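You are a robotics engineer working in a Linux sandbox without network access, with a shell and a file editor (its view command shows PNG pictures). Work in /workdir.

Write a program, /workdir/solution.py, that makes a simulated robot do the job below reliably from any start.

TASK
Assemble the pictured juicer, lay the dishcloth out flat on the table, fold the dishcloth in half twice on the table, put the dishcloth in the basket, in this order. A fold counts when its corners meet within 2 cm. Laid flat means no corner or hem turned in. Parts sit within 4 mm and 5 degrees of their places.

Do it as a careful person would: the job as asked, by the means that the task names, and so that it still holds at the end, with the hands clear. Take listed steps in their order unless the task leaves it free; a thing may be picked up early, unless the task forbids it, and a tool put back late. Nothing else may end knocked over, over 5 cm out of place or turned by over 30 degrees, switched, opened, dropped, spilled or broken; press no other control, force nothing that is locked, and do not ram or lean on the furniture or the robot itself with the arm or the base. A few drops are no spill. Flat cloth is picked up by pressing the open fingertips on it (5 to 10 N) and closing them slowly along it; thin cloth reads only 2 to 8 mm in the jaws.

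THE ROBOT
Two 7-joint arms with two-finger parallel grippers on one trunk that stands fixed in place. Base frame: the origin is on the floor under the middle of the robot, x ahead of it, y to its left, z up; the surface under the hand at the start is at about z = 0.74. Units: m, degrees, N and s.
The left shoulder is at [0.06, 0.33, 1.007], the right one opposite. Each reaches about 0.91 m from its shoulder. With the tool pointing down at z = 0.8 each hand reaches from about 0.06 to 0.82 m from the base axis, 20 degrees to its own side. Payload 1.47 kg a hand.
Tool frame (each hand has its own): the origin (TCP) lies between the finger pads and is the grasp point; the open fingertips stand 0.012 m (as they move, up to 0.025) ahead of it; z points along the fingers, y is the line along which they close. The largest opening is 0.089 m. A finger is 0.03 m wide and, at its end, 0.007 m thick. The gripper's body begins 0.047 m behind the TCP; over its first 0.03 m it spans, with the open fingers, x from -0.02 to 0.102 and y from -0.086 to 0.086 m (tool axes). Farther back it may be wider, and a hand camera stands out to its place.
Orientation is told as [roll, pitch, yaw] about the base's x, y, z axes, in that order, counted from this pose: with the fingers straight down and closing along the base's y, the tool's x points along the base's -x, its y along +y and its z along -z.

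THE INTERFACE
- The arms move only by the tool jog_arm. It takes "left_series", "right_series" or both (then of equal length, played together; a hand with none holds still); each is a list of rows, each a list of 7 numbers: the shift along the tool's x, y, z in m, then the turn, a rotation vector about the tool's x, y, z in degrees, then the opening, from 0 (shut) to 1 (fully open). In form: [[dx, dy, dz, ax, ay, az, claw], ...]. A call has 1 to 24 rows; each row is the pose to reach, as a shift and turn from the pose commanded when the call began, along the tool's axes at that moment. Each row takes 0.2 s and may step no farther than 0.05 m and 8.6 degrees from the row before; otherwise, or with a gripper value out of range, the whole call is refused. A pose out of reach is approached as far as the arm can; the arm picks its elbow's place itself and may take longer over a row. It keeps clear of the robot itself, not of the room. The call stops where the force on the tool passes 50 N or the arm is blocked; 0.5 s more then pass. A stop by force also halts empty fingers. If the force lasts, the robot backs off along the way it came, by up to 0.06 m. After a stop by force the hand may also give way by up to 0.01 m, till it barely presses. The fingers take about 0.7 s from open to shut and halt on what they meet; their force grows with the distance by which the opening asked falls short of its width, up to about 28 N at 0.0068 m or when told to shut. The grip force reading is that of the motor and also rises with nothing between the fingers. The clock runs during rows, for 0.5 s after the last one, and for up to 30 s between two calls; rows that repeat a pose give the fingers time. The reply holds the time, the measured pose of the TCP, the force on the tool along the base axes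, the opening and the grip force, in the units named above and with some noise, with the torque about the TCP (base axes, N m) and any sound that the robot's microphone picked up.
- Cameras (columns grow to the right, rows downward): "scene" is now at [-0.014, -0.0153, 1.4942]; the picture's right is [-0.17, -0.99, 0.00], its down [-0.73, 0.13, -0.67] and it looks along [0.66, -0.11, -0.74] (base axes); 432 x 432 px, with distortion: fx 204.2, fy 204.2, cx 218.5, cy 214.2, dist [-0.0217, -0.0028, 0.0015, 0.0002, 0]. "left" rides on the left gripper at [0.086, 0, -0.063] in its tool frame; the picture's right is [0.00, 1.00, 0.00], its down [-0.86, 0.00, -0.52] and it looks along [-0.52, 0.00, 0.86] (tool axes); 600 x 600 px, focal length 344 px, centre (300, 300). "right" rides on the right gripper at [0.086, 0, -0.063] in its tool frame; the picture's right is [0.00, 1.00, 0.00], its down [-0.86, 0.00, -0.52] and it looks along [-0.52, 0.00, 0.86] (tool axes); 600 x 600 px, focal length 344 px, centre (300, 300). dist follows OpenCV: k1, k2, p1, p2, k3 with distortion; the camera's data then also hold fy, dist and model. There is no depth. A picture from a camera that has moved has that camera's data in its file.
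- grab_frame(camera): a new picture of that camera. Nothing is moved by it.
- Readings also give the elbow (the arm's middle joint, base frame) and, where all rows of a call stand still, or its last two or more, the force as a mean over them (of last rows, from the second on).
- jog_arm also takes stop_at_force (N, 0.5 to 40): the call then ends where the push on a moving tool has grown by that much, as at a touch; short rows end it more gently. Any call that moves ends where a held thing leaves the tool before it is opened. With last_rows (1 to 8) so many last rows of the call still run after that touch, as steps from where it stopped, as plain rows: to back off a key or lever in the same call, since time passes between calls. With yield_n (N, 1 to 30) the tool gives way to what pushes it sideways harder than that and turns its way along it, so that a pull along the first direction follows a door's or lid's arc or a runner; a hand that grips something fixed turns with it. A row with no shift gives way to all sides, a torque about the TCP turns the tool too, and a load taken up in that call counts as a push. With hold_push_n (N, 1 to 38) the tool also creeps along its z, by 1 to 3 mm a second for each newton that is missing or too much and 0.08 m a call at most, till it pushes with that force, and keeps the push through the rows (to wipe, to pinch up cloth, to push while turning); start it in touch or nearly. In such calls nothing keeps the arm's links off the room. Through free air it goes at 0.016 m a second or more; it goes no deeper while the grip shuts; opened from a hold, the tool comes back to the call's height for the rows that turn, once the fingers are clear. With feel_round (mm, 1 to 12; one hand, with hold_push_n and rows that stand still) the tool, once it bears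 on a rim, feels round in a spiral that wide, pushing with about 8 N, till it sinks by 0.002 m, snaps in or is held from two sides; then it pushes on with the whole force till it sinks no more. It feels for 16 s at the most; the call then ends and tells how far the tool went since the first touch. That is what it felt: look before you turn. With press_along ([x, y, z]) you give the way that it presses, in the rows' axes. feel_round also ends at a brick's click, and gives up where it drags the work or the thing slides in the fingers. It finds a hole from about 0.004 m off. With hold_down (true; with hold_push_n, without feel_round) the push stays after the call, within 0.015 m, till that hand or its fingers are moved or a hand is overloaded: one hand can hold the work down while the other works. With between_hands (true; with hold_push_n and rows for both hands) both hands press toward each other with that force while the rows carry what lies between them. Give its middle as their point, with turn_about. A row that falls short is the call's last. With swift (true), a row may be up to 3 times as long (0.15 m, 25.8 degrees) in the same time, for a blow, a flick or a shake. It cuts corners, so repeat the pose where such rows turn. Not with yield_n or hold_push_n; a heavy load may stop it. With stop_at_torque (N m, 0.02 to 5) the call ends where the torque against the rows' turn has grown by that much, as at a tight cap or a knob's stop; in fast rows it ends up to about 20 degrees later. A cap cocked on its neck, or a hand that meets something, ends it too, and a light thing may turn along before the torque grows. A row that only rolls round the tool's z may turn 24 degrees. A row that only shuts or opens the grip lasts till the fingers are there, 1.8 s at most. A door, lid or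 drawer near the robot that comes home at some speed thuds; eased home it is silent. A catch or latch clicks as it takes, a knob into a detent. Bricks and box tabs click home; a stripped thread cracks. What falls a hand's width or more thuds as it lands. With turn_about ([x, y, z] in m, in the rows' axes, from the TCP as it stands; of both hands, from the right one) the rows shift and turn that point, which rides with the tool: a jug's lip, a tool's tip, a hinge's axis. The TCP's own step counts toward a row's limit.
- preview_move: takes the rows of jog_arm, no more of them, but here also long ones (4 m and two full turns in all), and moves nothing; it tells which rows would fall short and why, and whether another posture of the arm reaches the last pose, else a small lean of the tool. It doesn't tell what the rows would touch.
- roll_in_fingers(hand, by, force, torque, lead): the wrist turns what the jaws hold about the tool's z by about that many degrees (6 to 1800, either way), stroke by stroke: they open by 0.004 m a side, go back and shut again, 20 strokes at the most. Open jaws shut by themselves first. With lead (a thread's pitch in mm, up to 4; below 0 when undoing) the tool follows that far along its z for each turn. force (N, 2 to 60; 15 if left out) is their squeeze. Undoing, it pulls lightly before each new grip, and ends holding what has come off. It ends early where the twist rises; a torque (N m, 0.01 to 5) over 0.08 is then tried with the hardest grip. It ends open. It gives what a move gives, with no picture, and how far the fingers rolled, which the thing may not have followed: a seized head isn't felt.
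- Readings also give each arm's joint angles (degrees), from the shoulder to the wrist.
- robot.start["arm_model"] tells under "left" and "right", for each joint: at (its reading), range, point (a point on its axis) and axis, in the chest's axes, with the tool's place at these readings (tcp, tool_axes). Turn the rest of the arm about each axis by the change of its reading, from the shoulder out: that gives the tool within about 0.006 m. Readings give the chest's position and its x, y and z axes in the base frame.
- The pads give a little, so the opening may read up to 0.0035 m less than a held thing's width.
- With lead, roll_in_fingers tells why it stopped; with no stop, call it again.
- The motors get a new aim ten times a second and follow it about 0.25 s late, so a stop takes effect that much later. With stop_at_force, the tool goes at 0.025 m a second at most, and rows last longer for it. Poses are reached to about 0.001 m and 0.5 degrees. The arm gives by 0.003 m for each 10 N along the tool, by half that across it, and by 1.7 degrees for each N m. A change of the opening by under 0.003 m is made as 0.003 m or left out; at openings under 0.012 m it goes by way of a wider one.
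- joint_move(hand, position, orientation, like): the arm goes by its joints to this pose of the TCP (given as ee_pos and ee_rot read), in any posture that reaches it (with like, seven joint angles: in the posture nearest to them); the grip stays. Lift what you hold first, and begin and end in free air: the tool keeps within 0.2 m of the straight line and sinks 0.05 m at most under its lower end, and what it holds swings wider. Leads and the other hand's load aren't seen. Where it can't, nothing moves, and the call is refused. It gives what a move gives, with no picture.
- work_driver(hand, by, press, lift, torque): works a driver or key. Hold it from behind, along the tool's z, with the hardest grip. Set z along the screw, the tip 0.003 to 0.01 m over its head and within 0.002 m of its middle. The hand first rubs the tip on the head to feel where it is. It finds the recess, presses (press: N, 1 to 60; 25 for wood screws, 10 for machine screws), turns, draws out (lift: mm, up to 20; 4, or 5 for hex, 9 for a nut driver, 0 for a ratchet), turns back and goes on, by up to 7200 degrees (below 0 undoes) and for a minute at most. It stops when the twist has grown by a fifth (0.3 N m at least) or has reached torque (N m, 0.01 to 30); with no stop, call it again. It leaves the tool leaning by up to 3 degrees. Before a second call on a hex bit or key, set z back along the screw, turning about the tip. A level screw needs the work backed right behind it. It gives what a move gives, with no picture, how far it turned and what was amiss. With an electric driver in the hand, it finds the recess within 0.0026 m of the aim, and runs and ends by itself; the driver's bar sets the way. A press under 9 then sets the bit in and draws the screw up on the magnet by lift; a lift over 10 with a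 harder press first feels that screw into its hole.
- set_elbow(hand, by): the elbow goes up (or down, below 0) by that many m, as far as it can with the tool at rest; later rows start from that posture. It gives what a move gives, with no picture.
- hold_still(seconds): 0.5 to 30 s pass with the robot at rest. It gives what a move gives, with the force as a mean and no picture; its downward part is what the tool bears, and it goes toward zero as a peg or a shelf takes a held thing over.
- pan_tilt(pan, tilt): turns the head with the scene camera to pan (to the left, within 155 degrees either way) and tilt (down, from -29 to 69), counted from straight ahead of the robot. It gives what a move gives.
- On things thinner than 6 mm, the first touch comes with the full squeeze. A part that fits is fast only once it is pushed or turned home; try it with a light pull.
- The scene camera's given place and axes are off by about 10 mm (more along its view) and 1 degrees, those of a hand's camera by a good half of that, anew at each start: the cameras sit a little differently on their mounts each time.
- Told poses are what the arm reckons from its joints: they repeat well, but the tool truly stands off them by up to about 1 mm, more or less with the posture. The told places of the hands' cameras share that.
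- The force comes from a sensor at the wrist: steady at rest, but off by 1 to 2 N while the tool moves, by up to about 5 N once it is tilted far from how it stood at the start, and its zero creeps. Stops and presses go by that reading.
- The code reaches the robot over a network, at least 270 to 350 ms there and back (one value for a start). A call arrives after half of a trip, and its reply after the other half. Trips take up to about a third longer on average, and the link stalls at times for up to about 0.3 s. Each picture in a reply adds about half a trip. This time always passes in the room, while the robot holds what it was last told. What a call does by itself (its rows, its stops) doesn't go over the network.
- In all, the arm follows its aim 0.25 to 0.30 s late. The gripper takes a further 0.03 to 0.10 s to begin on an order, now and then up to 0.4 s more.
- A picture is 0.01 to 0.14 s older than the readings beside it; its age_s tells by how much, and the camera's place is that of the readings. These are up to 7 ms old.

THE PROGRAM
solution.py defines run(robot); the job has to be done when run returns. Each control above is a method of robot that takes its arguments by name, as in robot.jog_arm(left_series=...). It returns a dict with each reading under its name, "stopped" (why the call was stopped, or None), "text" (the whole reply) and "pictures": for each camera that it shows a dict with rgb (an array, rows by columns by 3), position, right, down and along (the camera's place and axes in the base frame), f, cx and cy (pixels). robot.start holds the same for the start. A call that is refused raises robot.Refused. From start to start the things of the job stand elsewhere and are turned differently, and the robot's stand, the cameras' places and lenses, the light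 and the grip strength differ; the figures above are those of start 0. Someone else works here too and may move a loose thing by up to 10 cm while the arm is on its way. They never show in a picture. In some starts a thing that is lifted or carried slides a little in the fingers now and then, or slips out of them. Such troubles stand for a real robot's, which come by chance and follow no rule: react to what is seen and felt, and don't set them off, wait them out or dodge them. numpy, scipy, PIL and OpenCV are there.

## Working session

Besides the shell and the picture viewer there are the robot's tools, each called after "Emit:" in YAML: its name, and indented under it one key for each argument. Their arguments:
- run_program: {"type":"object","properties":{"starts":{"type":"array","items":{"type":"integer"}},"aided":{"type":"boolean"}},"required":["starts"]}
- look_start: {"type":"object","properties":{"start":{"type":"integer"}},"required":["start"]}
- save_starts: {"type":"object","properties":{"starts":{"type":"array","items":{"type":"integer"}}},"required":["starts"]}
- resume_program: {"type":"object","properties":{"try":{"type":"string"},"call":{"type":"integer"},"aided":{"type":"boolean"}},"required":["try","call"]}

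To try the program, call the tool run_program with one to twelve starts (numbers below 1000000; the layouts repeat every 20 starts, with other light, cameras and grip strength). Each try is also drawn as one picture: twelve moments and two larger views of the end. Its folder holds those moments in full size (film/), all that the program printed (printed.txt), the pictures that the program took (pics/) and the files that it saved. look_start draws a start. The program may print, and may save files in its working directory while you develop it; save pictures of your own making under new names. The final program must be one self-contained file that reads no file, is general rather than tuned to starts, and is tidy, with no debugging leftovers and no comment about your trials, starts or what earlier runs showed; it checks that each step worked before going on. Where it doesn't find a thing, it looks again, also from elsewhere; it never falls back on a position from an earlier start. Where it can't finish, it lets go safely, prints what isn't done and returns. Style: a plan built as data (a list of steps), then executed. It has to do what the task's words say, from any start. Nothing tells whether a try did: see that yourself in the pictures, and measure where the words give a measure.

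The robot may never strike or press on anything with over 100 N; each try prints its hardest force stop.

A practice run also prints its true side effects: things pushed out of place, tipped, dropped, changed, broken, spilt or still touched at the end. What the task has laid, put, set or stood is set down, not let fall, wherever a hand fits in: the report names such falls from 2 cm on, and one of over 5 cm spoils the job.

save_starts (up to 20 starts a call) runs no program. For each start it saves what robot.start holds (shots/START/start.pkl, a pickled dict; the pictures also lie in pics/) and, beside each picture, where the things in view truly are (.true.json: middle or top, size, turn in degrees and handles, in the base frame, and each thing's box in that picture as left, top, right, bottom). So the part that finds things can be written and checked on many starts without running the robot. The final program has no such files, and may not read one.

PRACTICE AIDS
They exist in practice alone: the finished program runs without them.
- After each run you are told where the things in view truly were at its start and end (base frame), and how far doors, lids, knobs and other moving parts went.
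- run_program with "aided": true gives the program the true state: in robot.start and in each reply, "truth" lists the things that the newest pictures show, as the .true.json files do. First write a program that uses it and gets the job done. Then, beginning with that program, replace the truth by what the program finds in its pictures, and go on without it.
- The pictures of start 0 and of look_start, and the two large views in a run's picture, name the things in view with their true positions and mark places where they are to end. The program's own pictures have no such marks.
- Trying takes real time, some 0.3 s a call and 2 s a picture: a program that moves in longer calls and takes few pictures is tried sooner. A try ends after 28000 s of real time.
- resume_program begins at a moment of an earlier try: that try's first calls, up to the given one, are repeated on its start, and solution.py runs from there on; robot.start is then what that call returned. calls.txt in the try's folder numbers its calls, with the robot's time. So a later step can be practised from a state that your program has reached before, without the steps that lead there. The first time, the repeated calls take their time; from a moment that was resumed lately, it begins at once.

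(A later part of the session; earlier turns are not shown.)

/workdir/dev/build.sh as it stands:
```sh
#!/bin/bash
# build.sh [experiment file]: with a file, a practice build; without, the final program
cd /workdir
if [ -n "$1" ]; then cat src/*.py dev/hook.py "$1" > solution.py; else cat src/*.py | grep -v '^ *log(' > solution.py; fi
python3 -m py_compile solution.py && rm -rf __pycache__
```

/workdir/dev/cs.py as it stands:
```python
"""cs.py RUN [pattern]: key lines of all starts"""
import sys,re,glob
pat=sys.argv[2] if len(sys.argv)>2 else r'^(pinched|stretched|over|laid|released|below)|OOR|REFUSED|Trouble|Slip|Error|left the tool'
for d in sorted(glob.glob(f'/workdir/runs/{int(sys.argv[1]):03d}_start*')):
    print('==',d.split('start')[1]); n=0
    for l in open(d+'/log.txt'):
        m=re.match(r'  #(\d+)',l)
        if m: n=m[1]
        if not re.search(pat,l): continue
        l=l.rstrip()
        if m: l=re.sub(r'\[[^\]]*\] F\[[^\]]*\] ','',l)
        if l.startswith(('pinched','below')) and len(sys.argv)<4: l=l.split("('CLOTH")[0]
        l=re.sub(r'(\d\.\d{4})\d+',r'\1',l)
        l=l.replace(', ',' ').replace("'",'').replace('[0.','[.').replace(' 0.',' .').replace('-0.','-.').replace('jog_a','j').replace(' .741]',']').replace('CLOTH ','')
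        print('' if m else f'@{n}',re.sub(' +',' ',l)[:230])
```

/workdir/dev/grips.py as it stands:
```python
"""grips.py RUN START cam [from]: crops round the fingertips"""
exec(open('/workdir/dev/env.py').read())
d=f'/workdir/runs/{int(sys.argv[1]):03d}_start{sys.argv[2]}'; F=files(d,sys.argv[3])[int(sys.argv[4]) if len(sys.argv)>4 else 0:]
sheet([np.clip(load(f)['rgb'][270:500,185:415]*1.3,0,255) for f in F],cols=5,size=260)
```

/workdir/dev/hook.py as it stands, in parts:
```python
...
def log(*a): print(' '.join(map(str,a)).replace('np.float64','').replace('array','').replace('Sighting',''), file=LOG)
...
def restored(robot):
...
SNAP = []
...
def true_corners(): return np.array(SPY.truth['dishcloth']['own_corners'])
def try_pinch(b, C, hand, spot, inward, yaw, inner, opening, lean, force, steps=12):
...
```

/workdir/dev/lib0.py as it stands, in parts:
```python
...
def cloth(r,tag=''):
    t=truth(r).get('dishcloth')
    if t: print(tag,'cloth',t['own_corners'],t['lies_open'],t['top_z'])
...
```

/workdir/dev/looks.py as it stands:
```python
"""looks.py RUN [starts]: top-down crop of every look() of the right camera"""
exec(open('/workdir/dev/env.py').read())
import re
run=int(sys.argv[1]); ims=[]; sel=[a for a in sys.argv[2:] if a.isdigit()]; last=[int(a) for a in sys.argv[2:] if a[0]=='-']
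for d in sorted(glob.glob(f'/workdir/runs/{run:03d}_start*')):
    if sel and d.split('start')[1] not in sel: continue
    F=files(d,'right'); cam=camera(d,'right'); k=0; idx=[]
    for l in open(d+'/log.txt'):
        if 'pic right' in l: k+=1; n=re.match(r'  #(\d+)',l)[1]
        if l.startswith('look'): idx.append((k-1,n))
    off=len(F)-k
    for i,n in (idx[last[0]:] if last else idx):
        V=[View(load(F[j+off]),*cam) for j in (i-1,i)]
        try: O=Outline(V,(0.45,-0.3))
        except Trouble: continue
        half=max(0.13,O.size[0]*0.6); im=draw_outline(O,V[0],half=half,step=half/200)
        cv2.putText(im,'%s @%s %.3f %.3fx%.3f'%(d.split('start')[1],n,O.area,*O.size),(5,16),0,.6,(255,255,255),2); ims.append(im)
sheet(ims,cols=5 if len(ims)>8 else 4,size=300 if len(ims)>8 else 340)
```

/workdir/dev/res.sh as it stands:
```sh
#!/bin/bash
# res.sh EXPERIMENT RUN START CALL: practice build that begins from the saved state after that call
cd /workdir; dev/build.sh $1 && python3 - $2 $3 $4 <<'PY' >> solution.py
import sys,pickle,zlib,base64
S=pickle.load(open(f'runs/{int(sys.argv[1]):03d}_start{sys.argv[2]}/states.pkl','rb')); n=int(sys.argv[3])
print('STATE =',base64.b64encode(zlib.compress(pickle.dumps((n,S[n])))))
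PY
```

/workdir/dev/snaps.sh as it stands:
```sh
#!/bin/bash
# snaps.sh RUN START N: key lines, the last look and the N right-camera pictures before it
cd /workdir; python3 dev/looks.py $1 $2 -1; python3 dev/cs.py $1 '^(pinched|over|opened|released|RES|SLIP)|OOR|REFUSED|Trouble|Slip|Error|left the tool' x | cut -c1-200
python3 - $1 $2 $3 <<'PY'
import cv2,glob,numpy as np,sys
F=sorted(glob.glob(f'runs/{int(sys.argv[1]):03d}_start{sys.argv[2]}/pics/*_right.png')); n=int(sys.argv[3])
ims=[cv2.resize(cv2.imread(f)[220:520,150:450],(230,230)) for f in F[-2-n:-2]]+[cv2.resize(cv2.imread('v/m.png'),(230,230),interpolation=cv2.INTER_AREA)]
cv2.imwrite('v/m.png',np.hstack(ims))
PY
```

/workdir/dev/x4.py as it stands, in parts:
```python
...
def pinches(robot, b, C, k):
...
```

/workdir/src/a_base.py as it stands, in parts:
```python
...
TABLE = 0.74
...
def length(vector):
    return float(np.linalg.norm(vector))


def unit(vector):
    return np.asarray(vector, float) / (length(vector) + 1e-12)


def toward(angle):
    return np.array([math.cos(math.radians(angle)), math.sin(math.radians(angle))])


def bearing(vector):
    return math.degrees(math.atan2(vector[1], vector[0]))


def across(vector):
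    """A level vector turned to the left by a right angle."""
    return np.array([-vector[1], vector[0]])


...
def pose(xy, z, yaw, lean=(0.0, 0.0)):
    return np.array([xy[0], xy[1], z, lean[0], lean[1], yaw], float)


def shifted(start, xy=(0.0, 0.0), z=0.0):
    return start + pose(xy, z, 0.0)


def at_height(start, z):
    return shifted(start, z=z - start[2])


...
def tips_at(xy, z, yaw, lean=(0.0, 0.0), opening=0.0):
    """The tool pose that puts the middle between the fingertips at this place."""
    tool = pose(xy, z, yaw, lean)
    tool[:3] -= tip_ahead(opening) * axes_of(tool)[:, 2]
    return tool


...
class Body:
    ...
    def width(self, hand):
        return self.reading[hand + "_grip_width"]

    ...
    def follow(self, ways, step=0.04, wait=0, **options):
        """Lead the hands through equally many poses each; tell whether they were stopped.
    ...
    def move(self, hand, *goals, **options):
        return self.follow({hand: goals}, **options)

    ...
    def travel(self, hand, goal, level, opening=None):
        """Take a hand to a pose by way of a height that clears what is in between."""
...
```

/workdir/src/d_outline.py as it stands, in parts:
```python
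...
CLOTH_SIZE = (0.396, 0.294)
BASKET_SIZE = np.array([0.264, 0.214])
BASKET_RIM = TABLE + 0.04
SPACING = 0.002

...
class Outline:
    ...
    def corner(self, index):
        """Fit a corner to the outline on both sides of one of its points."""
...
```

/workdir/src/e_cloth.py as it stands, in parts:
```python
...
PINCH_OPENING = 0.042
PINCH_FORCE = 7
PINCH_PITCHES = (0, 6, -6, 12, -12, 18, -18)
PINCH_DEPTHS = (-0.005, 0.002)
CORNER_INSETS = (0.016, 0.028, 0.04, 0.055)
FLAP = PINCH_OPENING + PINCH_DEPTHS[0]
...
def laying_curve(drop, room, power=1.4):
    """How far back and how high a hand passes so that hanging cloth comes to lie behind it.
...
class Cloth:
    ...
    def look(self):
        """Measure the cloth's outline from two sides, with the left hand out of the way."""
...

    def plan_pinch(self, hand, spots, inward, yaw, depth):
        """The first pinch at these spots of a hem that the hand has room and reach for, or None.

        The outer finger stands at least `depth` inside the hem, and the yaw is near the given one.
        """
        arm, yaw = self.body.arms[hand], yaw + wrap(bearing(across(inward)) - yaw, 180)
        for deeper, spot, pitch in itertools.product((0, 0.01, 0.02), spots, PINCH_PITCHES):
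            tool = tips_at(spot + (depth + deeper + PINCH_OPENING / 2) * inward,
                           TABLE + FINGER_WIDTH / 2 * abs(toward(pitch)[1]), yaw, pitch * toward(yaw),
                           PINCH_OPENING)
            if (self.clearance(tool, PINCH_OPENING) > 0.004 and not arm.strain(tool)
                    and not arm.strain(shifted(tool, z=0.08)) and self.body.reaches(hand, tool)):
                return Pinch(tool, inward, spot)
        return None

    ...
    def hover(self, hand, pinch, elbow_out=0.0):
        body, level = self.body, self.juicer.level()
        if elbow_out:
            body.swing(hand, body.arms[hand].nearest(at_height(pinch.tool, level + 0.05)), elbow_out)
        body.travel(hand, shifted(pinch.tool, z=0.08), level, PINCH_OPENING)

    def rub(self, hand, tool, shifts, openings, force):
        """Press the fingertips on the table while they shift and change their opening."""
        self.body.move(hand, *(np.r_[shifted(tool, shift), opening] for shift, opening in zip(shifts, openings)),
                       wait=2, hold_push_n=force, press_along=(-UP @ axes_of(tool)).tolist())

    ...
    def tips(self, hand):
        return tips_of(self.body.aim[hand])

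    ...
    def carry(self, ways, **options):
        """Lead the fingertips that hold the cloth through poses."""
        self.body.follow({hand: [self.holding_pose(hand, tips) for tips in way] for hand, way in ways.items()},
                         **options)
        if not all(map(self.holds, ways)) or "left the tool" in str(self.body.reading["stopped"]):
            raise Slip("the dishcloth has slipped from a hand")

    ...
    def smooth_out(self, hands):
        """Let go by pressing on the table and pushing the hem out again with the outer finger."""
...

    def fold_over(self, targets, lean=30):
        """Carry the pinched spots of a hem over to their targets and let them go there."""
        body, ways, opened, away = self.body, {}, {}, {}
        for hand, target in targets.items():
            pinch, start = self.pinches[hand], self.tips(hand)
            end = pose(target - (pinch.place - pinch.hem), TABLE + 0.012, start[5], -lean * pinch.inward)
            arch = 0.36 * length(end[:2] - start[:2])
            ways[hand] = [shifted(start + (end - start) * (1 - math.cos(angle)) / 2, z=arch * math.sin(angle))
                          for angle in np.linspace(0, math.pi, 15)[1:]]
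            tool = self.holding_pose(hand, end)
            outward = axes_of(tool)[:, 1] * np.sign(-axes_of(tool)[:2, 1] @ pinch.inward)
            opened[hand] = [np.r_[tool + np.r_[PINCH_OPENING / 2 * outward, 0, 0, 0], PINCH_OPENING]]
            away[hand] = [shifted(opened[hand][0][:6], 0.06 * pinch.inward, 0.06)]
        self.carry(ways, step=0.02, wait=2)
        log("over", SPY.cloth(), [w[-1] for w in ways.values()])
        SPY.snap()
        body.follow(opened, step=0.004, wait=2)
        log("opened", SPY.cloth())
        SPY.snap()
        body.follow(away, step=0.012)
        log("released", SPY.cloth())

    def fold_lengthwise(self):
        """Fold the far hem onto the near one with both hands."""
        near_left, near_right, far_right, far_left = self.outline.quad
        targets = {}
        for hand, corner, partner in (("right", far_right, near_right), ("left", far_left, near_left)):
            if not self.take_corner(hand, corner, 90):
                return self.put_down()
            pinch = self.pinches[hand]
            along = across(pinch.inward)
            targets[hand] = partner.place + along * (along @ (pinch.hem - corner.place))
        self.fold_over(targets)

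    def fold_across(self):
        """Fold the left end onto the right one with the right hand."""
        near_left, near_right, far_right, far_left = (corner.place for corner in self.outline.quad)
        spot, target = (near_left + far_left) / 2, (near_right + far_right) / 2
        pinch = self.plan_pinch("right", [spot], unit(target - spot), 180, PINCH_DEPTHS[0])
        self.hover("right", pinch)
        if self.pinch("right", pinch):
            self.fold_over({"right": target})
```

View /workdir/v/m.png

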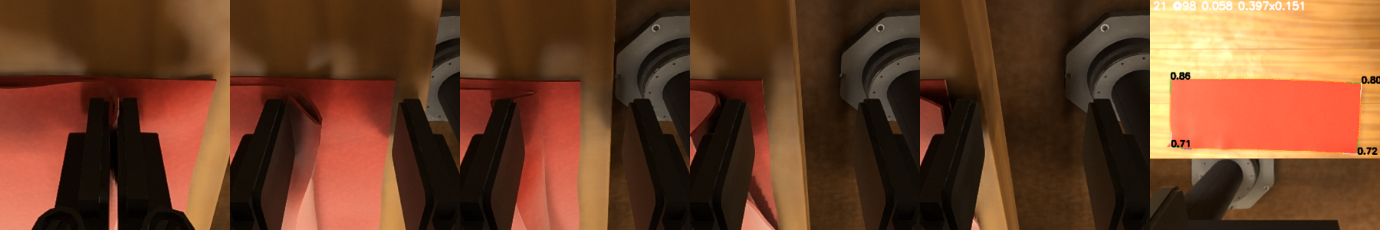

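```bash
cd /workdir && python3 - <<'EOF'
import cv2,glob,numpy as np
F=sorted(glob.glob('runs/024_start21/pics/*_right.png'))
cv2.imwrite('v/m.png',np.hstack([cv2.imread(F[-2])[180:420],cv2.imread(F[-1])[230:470]]))
EOF
tail -4 runs/024_start21/log.txt | cut -c1-300
```

```text
  #97 219.7 joint 0  r [0.5503, -0.217, 1.0714] [0.0, 0.0, -180.0] F[0.1, 0.1, -0.2] w0.0889   
  #98 pic right
look ('OUT area 0.0578 whole 1 size 0.397 0.151', [(0.344, -0.494, 0.72), (0.491, -0.502, 0.79), (0.5, -0.106, 0.84), (0.359, -0.106, 0.69)], ('CLOTH', [[0.366, -0.108, 0.76], [0.347, -0.49, 0.75], [0.348, -0.495, 0.741], [0.361, -0.103, 0.741]], 0.51, 0.76))
wall 81 sim 219.7
```

View /workdir/v/m.png

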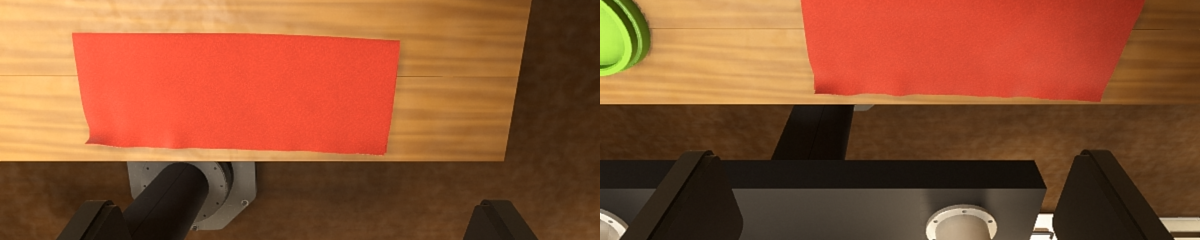

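```bash
cd /workdir && python3 - <<'EOF'
p='src/e_cloth.py'; s=open(p).read()
s=s.replace("CORNER_INSETS = (0.016, 0.028, 0.04, 0.055)","CORNER_INSETS = (0.011, 0.024, 0.04, 0.055)")
a=s.index("    def fold_over"); b=s.index("    def fold_lengthwise")
s=s[:a]+'''    def wipe_out(self, hands, height):
        """Let go of a hem that has been turned over, and stroke it flat with the outer finger."""
        body, ways = self.body, {}
        for hand in hands:
            pinch, tool = self.pinches[hand], body.aim[hand]
            onward = toward(bearing(pinch.inward) + tool[5] - pinch.tool[5])
            opened = shifted(tool, PINCH_OPENING / 2 * onward)
            flap = length(pinch.place - pinch.hem)
            ways[hand] = [np.r_[opened, PINCH_OPENING], shifted(opened, (flap + 0.016) * onward)]
        body.follow(ways, step=0.004)
        log("opened", SPY.cloth())
        SPY.snap()
        body.follow({hand: [shifted(body.aim[hand], z=0.06)] for hand in hands}, step=0.02)
        log("released", SPY.cloth())

    def fold_over(self, targets, height):
        """Carry the pinched spots of a hem over to their targets and let them go at this height."""
        ways = {}
        for hand, target in targets.items():
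            pinch, start = self.pinches[hand], self.tips(hand)
            end = pose(target - (pinch.place - pinch.hem), TABLE + height, start[5])
            arch = 0.36 * length(end[:2] - start[:2])
            ways[hand] = [shifted(start + (end - start) * (1 - math.cos(angle)) / 2, z=arch * math.sin(angle))
                          for angle in np.linspace(0, math.pi, 15)[1:]]
        self.carry(ways, step=0.02, wait=1)
        log("over", SPY.cloth())
        SPY.snap()
        self.wipe_out(targets, height)

'''+s[b:]
s=s.replace("self.fold_over(targets)","self.fold_over(targets, 0.008)").replace('self.fold_over({"right": target})','self.fold_over({"right": target}, 0.015)')
open(p,'w').write(s)
EOF
cat > dev/x5.py <<'EOF'
def experiment(robot):
    b, J, C = restored(robot); SNAP.append('right'); robot.grab_frame(camera='right')
    p = C.pinch
    def pinch(*a): r = p(*a); SPY.snap(); return r
    C.pinch = pinch
    C.fold_across(); C.look()
EOF
dev/res.sh dev/x5.py 24 21 98
```

```text
(no output)
```

Emit:
resume_program:
  try: "runs/024_start21"
  call: 20
  aided: true

```text
start 21: the program crashed; ended at 51 s after 1 calls; force stops 0; side effects: none; picture: runs/025_start21/film.png
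truly, at the start (base frame, m): juicer stand middle [0.459, 0.149, 0.754], turned 21.0 degrees; juice cup middle [0.63, 0.479, 0.781], turned 11.0 degrees; pip strainer middle [0.454, 0.47, 0.757], turned -89.0 degrees; pulp sieve middle [0.651, 0.135, 0.753], turned 15.0 degrees; lemon cone middle [0.52, 0.352, 0.771], turned -89.0 degrees; dust dome middle [0.638, 0.334, 0.778], turned -89.0 degrees; lime cone middle [0.461, 0.302, 0.761], turned -89.0 degrees; dome grip middle [0.425, 0.365, 0.755], turned -89.0 degrees; dishcloth middle [0.515, -0.263, 0.755], its own corners [[0.676, -0.249, 0.741], [0.618, -0.372, 0.741], [0.367, -0.291, 0.741], [0.464, -0.093, 0.741]], 44% lying open; table top [0.735, 0.315, 0.74], turned 90.0 degrees; linen tray top [0.839, -0.284, 0.745], turned -103.0 degrees; draining tray middle [0.544, 0.404, 0.746], turned -89.0 degrees
truly, at the end (base frame, m): juicer stand middle [0.459, 0.149, 0.754], turned 21.0 degrees; juice cup middle [0.63, 0.479, 0.781], turned 11.0 degrees; pip strainer middle [0.454, 0.47, 0.757], turned -89.0 degrees; pulp sieve middle [0.651, 0.135, 0.753], turned 15.0 degrees; dust dome middle [0.638, 0.334, 0.778], turned -89.0 degrees; lime cone middle [0.461, 0.302, 0.761], turned -89.0 degrees; dome grip middle [0.425, 0.365, 0.755], turned -89.0 degrees; dishcloth middle [0.515, -0.263, 0.755], its own corners [[0.676, -0.249, 0.741], [0.618, -0.372, 0.741], [0.367, -0.291, 0.741], [0.464, -0.093, 0.741]], 44% lying open; table top [0.735, 0.315, 0.74], turned 90.0 degrees; linen tray top [0.839, -0.284, 0.745], turned -103.0 degrees; draining tray middle [0.544, 0.404, 0.746], turned -89.0 degrees; leaflet middle [0.855, 0.208, 0.873], turned -98.0 degrees
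AttributeError: Can't get local object 'experiment.<locals>.pinch'
Traceback (most recent call last):
  File "solution.py", line 1500, in run
    keep_state(SPY.n); pickle.dump(STATES, open('states.pkl', 'wb'))
    ~~~~~~~~~~^^^^^^^
  File "solution.py", line 1543, in keep_state
    STATES[n] = pickle.dumps({k: _plain({a: x for a, x in o.__dict__.items() if a not in ('robot', 'body', 'juicer', 'views', 'level', 'reading')}) for k, o in LIVE.items()})
                ~~~~~~~~~~~~^^^^^^^^^^^^^^^^^^^^^^^^^^^^^^^^^^^^^^^^^^^^^^^^^^^^^^^^^^^^^^^^^^^^^^^^^^^^^^^^^^^^^^^^^^^^^^^^^^^^^^^^^^^^^^^^^^^^^^^^^^^^^^^^^^^^^^^^^^^^^^^^^^
AttributeError: Can't get local object 'experiment.<locals>.pinch'
```

```bash
cd /workdir && head -3 runs/024_start21/calls.txt; tail -2 runs/024_start21/calls.txt; head -3 runs/025_start21/log.txt | cut -c1-200; dev/snaps.sh 25 21 3
```

```text
1 1.3 s jog_arm
2 4.3 s joint_move
3 5.7 s jog_arm
97 219.7 s joint_move
98 220.0 s grab_frame
  #99 pic right
Traceback (most recent call last):
  File "solution.py", line 1496, in run
== 21
@99 AttributeError: Cant get local object experiment.<locals>.pinchTraceback (most recent call last):
  File "/workdir/dev/looks.py", line 7, in <module>
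    F=files(d,'right'); cam=camera(d,'right'); k=0; idx=[]
                            ~~~~~~^^^^^^^^^^^
  File "<string>", line 17, in camera
  File "/workdir/src/a_base.py", line 227, in fit_mount
    raise Trouble("the camera shows too little to be calibrated")
Trouble: the camera shows too little to be calibrated
[ WARN:0@0.008] global loadsave.cpp:275 findDecoder imread_('v/m.png'): can't open/read file: check file path/integrity
Traceback (most recent call last):
  File "<stdin>", line 3, in <module>
cv2.error: OpenCV(4.12.0) /io/opencv/modules/imgproc/src/resize.cpp:4208: error: (-215:Assertion failed) !ssize.empty() in function 'resize'
```

```bash
cd /workdir && sed -i "s/if a not in ('robot', 'body', 'juicer', 'views', 'level', 'reading')/if not callable(x) and a not in ('robot', 'body', 'juicer', 'views', 'level', 'reading')/" dev/hook.py && dev/res.sh dev/x5.py 24 21 98
```

```text
(no output)
```

Emit:
resume_program:
  try: "runs/024_start21"
  call: 98
  aided: true

```text
start 21: the program ran to its end; ended at 256 s after 18 calls; force stops 0; side effects: none; picture: runs/026_start21/film.png
truly, at the start (base frame, m): juicer stand middle [0.459, 0.149, 0.754], turned 21.0 degrees; juice cup middle [0.63, 0.479, 0.781], turned 11.0 degrees; pip strainer middle [0.454, 0.47, 0.757], turned -89.0 degrees; pulp sieve middle [0.651, 0.135, 0.753], turned 15.0 degrees; lemon cone middle [0.52, 0.352, 0.771], turned -89.0 degrees; dust dome middle [0.638, 0.334, 0.778], turned -89.0 degrees; lime cone middle [0.461, 0.302, 0.761], turned -89.0 degrees; dome grip middle [0.425, 0.365, 0.755], turned -89.0 degrees; dishcloth middle [0.515, -0.263, 0.755], its own corners [[0.676, -0.249, 0.741], [0.618, -0.372, 0.741], [0.367, -0.291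, 0.741], [0.464, -0.093, 0.741]], 44% lying open; table top [0.735, 0.315, 0.74], turned 90.0 degrees; linen tray top [0.839, -0.284, 0.745], turned -103.0 degrees; draining tray middle [0.544, 0.404, 0.746], turned -89.0 degrees
truly, at the end (base frame, m): juicer stand middle [0.459, 0.149, 0.754], turned 21.0 degrees; juice cup middle [0.63, 0.479, 0.781], turned 11.0 degrees; pip strainer middle [0.454, 0.47, 0.757], turned -89.0 degrees; pulp sieve middle [0.651, 0.135, 0.753], turned 15.0 degrees; lemon cone middle [0.52, 0.352, 0.771], turned -89.0 degrees; dust dome middle [0.638, 0.334, 0.778], turned -89.0 degrees; lime cone middle [0.461, 0.302, 0.761], turned -89.0 degrees; dome grip middle [0.425, 0.365, 0.755], turned -89.0 degrees; dishcloth middle [0.423, -0.409, 0.745], its own corners [[0.353, -0.518, 0.741], [0.346, -0.49, 0.742], [0.348, -0.495, 0.741], [0.454, -0.384, 0.752]], 26% lying open; table top [0.735, 0.315, 0.74], turned 90.0 degrees; linen tray top [0.839, -0.284, 0.745], turned -103.0 degrees
```

```bash
cd /workdir && dev/snaps.sh 26 21 3
```

```text
== 21
@103 pinched right .0036 ([[.365 -.115 .768] [.348 -.49 .75] [.348 -.495] [.371 -.102]] .49 .773)
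@106 over ([[.349 -.485 .769] [.346 -.49 .745] [.348 -.495] [.455 -.393 .76]] .24 .779)
@108 opened ([[.353 -.518] [.346 -.49 .742] [.348 -.495] [.454 -.384 .752]] .26 .771)
@110 released ([[.353 -.518] [.346 -.49 .742] [.348 -.495] [.454 -.384 .752]] .26 .771)
```

View /workdir/v/m.png

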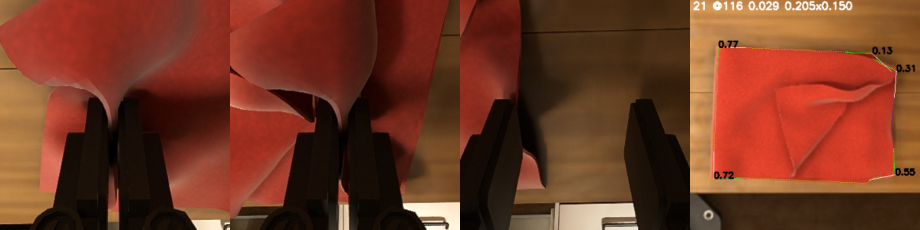

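```bash
cd /workdir && cat > dev/x6.py <<'EOF'
def experiment(robot):
    b, J, C = restored(robot); robot.grab_frame(camera='right')
    trials = [(.037,.043,6,7),(.037,.043,9,10),(.054,.060,5,10),(.054,.060,7,14),(.058,.054,0,10),(.045,.051,8,10),(.070,.066,0,10),(.070,.076,4,10)]
    for k, (inner, opening, lean, force) in enumerate(trials):
        c = true_corners()[:, :2]; a, o = (3, 2) if k < 4 else (2, 3)
        inward = unit(c[o] - c[a]); spot = c[a] + 0.04 * across(inward) * np.sign(across(inward)[0])
        if k % 4 == 0: b.travel('right', pose(spot, 0.84, 180), 0.9, opening)
        try_pinch(b, C, 'right', spot, inward, 180, inner, opening, lean, force, 14)
        b.move('right', shifted(b.aim['right'], z=0.012), wait=1)
        robot.grab_frame(camera='right'); d = true_corners()
        log('RES', inner, opening, lean, force, 'w', b.width('right'), 'bottom', (d[a, :2] - c[a]) @ inward, d[a, 2], 'top', (d[3 - a, :2] - c[3 - a]) @ inward, d[3 - a, 2])
        tool = tips_at(C.tips('right'), TABLE + 0.008, b.aim['right'][5]); b.move('right', tool)
        sh = np.r_[np.zeros(4), np.linspace(0, 1, 14)]
        C.rub('right', tool, np.outer(sh, -(inner + .004) / 2 * inward), sh * (inner + .004), 5); b.move('right', shifted(b.aim['right'], z=0.04))
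        d = true_corners(); log('RES   back', (d[a, :2] - c[a]) @ inward, (d[3 - a, :2] - c[3 - a]) @ inward, d[3 - a, 2])
EOF
dev/res.sh dev/x6.py 24 21 98
```

```text
(no output)
```

Emit:
resume_program:
  try: "runs/024_start21"
  call: 98
  aided: true

```text
start 21: the program ran to its end; ended at 368 s after 67 calls; force stops 0; side effects: none; picture: runs/027_start21/film.png
truly, at the start (base frame, m): juicer stand middle [0.459, 0.149, 0.754], turned 21.0 degrees; juice cup middle [0.63, 0.479, 0.781], turned 11.0 degrees; pip strainer middle [0.454, 0.47, 0.757], turned -89.0 degrees; pulp sieve middle [0.651, 0.135, 0.753], turned 15.0 degrees; lemon cone middle [0.52, 0.352, 0.771], turned -89.0 degrees; dust dome middle [0.638, 0.334, 0.778], turned -89.0 degrees; lime cone middle [0.461, 0.302, 0.761], turned -89.0 degrees; dome grip middle [0.425, 0.365, 0.755], turned -89.0 degrees; dishcloth middle [0.515, -0.263, 0.755], its own corners [[0.676, -0.249, 0.741], [0.618, -0.372, 0.741], [0.367, -0.291, 0.741], [0.464, -0.093, 0.741]], 44% lying open; table top [0.735, 0.315, 0.74], turned 90.0 degrees; linen tray top [0.839, -0.284, 0.745], turned -103.0 degrees; draining tray middle [0.544, 0.404, 0.746], turned -89.0 degrees
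truly, at the end (base frame, m): juicer stand middle [0.459, 0.149, 0.754], turned 21.0 degrees; juice cup middle [0.63, 0.479, 0.781], turned 11.0 degrees; pip strainer middle [0.454, 0.47, 0.757], turned -89.0 degrees; pulp sieve middle [0.651, 0.135, 0.753], turned 15.0 degrees; lemon cone middle [0.52, 0.352, 0.771], turned -89.0 degrees; dust dome middle [0.638, 0.334, 0.778], turned -89.0 degrees; lime cone middle [0.461, 0.302, 0.761], turned -89.0 degrees; dome grip middle [0.425, 0.365, 0.755], turned -89.0 degrees; dishcloth middle [0.41, -0.3, 0.747], its own corners [[0.34, -0.132, 0.745], [0.357, -0.417, 0.741], [0.343, -0.412, 0.743], [0.358, -0.128, 0.741]], 39% lying open; table top [0.735, 0.315, 0.74], turned 90.0 degrees; linen tray top [0.839, -0.284, 0.745], turned -103.0 degrees
```

```bash
cd /workdir && python3 dev/cs.py 27 '^RES|Error' | cut -c1-150; sed -i 's/cols=5,size=260/cols=int(os.environ.get("C",4)),size=240/' dev/grips.py; python3 dev/grips.py 27 21 right -8
```

```text
== 21
@105 RES .037 .043 6 7 w .0057 bottom .0197 .762 top .0218 .792
@108 RES back .0057 .0062 .762
@113 RES .037 .043 9 10 w .006 bottom .0204 .77 top .0221 .784
@116 RES back .0052 .0052 .761
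@121 RES .054 .06 5 10 w .0044 bottom .0374 .768 top .0392 .781
@124 RES back .0081 .0073 .751
@129 RES .054 .06 7 14 w .0088 bottom .0443 .766 top .0391 .772
@132 RES back .0152 .0172 .745
@138 RES .058 .054 0 10 w .0047 bottom .0519 .743 top .0369 .752
@141 RES back .0459 .0199 .744
@146 RES .045 .051 8 10 w .0052 bottom .0450 .765 top .0582 .741
@149 RES back .0330 .0533 .741
@154 RES .07 .066 0 10 w .0044 bottom .0372 .743 top .0382 .741
@157 RES back -.0407 -.0397 .741
@162 RES .07 .076 4 10 w .0057 bottom .0609 .766 top .0489 .754
@165 RES back .0448 .0398 .741
```

View /workdir/v/m.png

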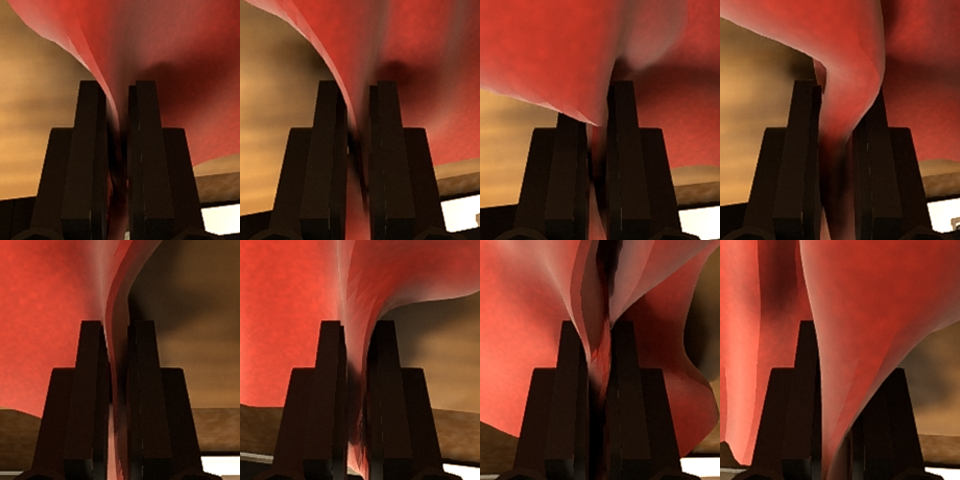

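```bash
cd /workdir && python3 - <<'EOF'
p='src/e_cloth.py'; s=open(p).read()
s=s.replace("PINCH_FORCE = 7","PINCH_FORCE = 8")
s=s.replace("def plan_pinch(self, hand, spots, inward, yaw, depth):","def plan_pinch(self, hand, spots, inward, yaw, depth, tilt=2):")
s=s.replace("yaw, pitch * toward(yaw),\n                           PINCH_OPENING)","yaw,\n                           pitch * toward(yaw) + tilt * inward, PINCH_OPENING)")
s=s.replace("unit(target - spot), 180, PINCH_DEPTHS[0])","unit(target - spot), 180, PINCH_DEPTHS[0], tilt=7)")
s=s.replace('self.fold_over({"right": target}, 0.015)','self.fold_over({"right": target}, 0.014)')
s+='''
    # Stowing

    def stow(self):
        """Take the folded cloth by its last fold and lay it in the basket."""
        near_left, near_right, far_right, far_left = (corner.place for corner in self.outline.quad)
        spot, other = (near_left + far_left) / 2, (near_right + far_right) / 2
        pinch = self.plan_pinch("right", [spot], unit(other - spot), 180, PINCH_DEPTHS[0], tilt=9)
        self.hover("right", pinch)
        if not self.pinch("right", pinch):
            return
        SPY.snap()
        way, drop = toward(self.basket.yaw + 180), length(other - pinch.place)
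        end = self.basket.centre + way * (drop - CLOTH_SIZE[0] / 4) - 0.005 * toward(0)
        start, yaw = self.tips("right"), bearing(way) + 90
        lifting = [pose(start[:2] + back * pinch.inward, start[2] + up, start[5])
                   for back, up in laying_curve(drop, drop - 0.02)[::-1]]
        laying = [pose(end - back * way, BASKET_FLOOR + 0.014 + up, yaw) for back, up in laying_curve(drop, drop + 0.04)]
        high = BASKET_RIM + drop + 0.02
        self.carry({"right": [*lifting, at_height(lifting[-1], high), at_height(laying[0], high)]}, step=0.02, wait=3)
        log("over", SPY.cloth())
        SPY.snap()
        self.carry({"right": laying}, step=0.02)
        log("over", SPY.cloth())
        SPY.snap()
        self.smooth_out(["right"])
'''
open(p,'w').write(s)
p='src/d_outline.py'; s=open(p).read()
s=s.replace("BASKET_RIM = TABLE + 0.04\n","BASKET_FLOOR = TABLE + 0.005\nBASKET_RIM = TABLE + 0.04\n")
open(p,'w').write(s)
EOF
cat > dev/x5.py <<'EOF'
def experiment(robot):
    b, J, C = restored(robot); SNAP.append('right'); robot.grab_frame(camera='right')
    C.fold_across(); C.look(); C.stow()
    C.outline.centre = C.basket.centre - (0.1, 0); C.look()
EOF
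dev/res.sh dev/x5.py 24 21 98
```

```text
(no output)
```

Emit:
resume_program:
  try: "runs/024_start21"
  call: 98
  aided: true

```text
start 21: the program ran to its end; ended at 301 s after 35 calls; force stops 0; side effects: none; picture: runs/028_start21/film.png
truly, at the start (base frame, m): juicer stand middle [0.459, 0.149, 0.754], turned 21.0 degrees; juice cup middle [0.63, 0.479, 0.781], turned 11.0 degrees; pip strainer middle [0.454, 0.47, 0.757], turned -89.0 degrees; pulp sieve middle [0.651, 0.135, 0.753], turned 15.0 degrees; lemon cone middle [0.52, 0.352, 0.771], turned -89.0 degrees; dust dome middle [0.638, 0.334, 0.778], turned -89.0 degrees; lime cone middle [0.461, 0.302, 0.761], turned -89.0 degrees; dome grip middle [0.425, 0.365, 0.755], turned -89.0 degrees; dishcloth middle [0.515, -0.263, 0.755], its own corners [[0.676, -0.249, 0.741], [0.618, -0.372, 0.741], [0.367, -0.291, 0.741], [0.464, -0.093, 0.741]], 44% lying open; table top [0.735, 0.315, 0.74], turned 90.0 degrees; linen tray top [0.839, -0.284, 0.745], turned -103.0 degrees; draining tray middle [0.544, 0.404, 0.746], turned -89.0 degrees
truly, at the end (base frame, m): juicer stand middle [0.459, 0.149, 0.754], turned 21.0 degrees; juice cup middle [0.63, 0.479, 0.781], turned 11.0 degrees; pip strainer middle [0.454, 0.47, 0.757], turned -89.0 degrees; pulp sieve middle [0.651, 0.135, 0.753], turned 15.0 degrees; lemon cone middle [0.52, 0.352, 0.771], turned -89.0 degrees; dust dome middle [0.638, 0.334, 0.778], turned -89.0 degrees; lime cone middle [0.461, 0.302, 0.761], turned -89.0 degrees; dome grip middle [0.425, 0.365, 0.755], turned -89.0 degrees; dishcloth middle [0.825, -0.32, 0.762], its own corners [[0.789, -0.417, 0.741], [0.789, -0.402, 0.768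], [0.787, -0.379, 0.756], [0.773, -0.371, 0.754]], 25% lying open; table top [0.735, 0.315, 0.74], turned 90.0 degrees; linen tray top [0.839, -0.284, 0.745], turned -103.0 degrees; basket middle [0.839, -0.284, 0.76], turned -103.0 degrees
```

```bash
cd /workdir && python3 dev/cs.py 28 '^(pinched|over|opened|released|RES|SLIP)|OOR|REFUSED|Trouble|Slip|Error|STOP' x | cut -c1-200; python3 - <<'EOF'
import cv2,glob,numpy as np
F=sorted(glob.glob('runs/028_start21/pics/*_right.png'))[-9:]
ims=[cv2.resize(cv2.imread(f)[60:540,60:540],(300,300),interpolation=cv2.INTER_AREA) for f in F]+[np.zeros((300,300,3),np.uint8)]
cv2.imwrite('v/m.png',np.vstack([np.hstack(ims[:5]),np.hstack(ims[5:10])]))
EOF
```

```text
== 21
@103 pinched right .0065 ([[.36 -.118 .767] [.347 -.49 .75] [.348 -.495] [.372 -.113 .747]] .49 .767)
@105 over ([[.346 -.449 .773] [.346 -.49 .745] [.348 -.495] [.357 -.438 .755]] .25 .773)
@107 opened ([[.343 -.509] [.346 -.49 .742] [.347 -.495] [.345 -.511 .748]] .26 .758)
@109 released ([[.342 -.509] [.345 -.49 .742] [.347 -.495] [.345 -.512 .747]] .27 .758)
@119 pinched right .0127 ([[.343 -.527] [.345 -.508 .742] [.347 -.513] [.341 -.52 .751]] .25 .768)
@122 over ([[.805 -.456] [.81 -.461] [.8 -.422 .77] [.787 -.437 .783]] .12 .985)
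@124 over ([[.79 -.417] [.78 -.401 .781] [.787 -.381 .764] [.772 -.371 .755]] .23 .798)
@126 opened ([[.789 -.417] [.789 -.402 .768] [.787 -.379 .756] [.773 -.371 .754]] .25 .79)
@127 released ([[.789 -.417] [.789 -.402 .768] [.787 -.379 .756] [.773 -.371 .754]] .25 .79)
```

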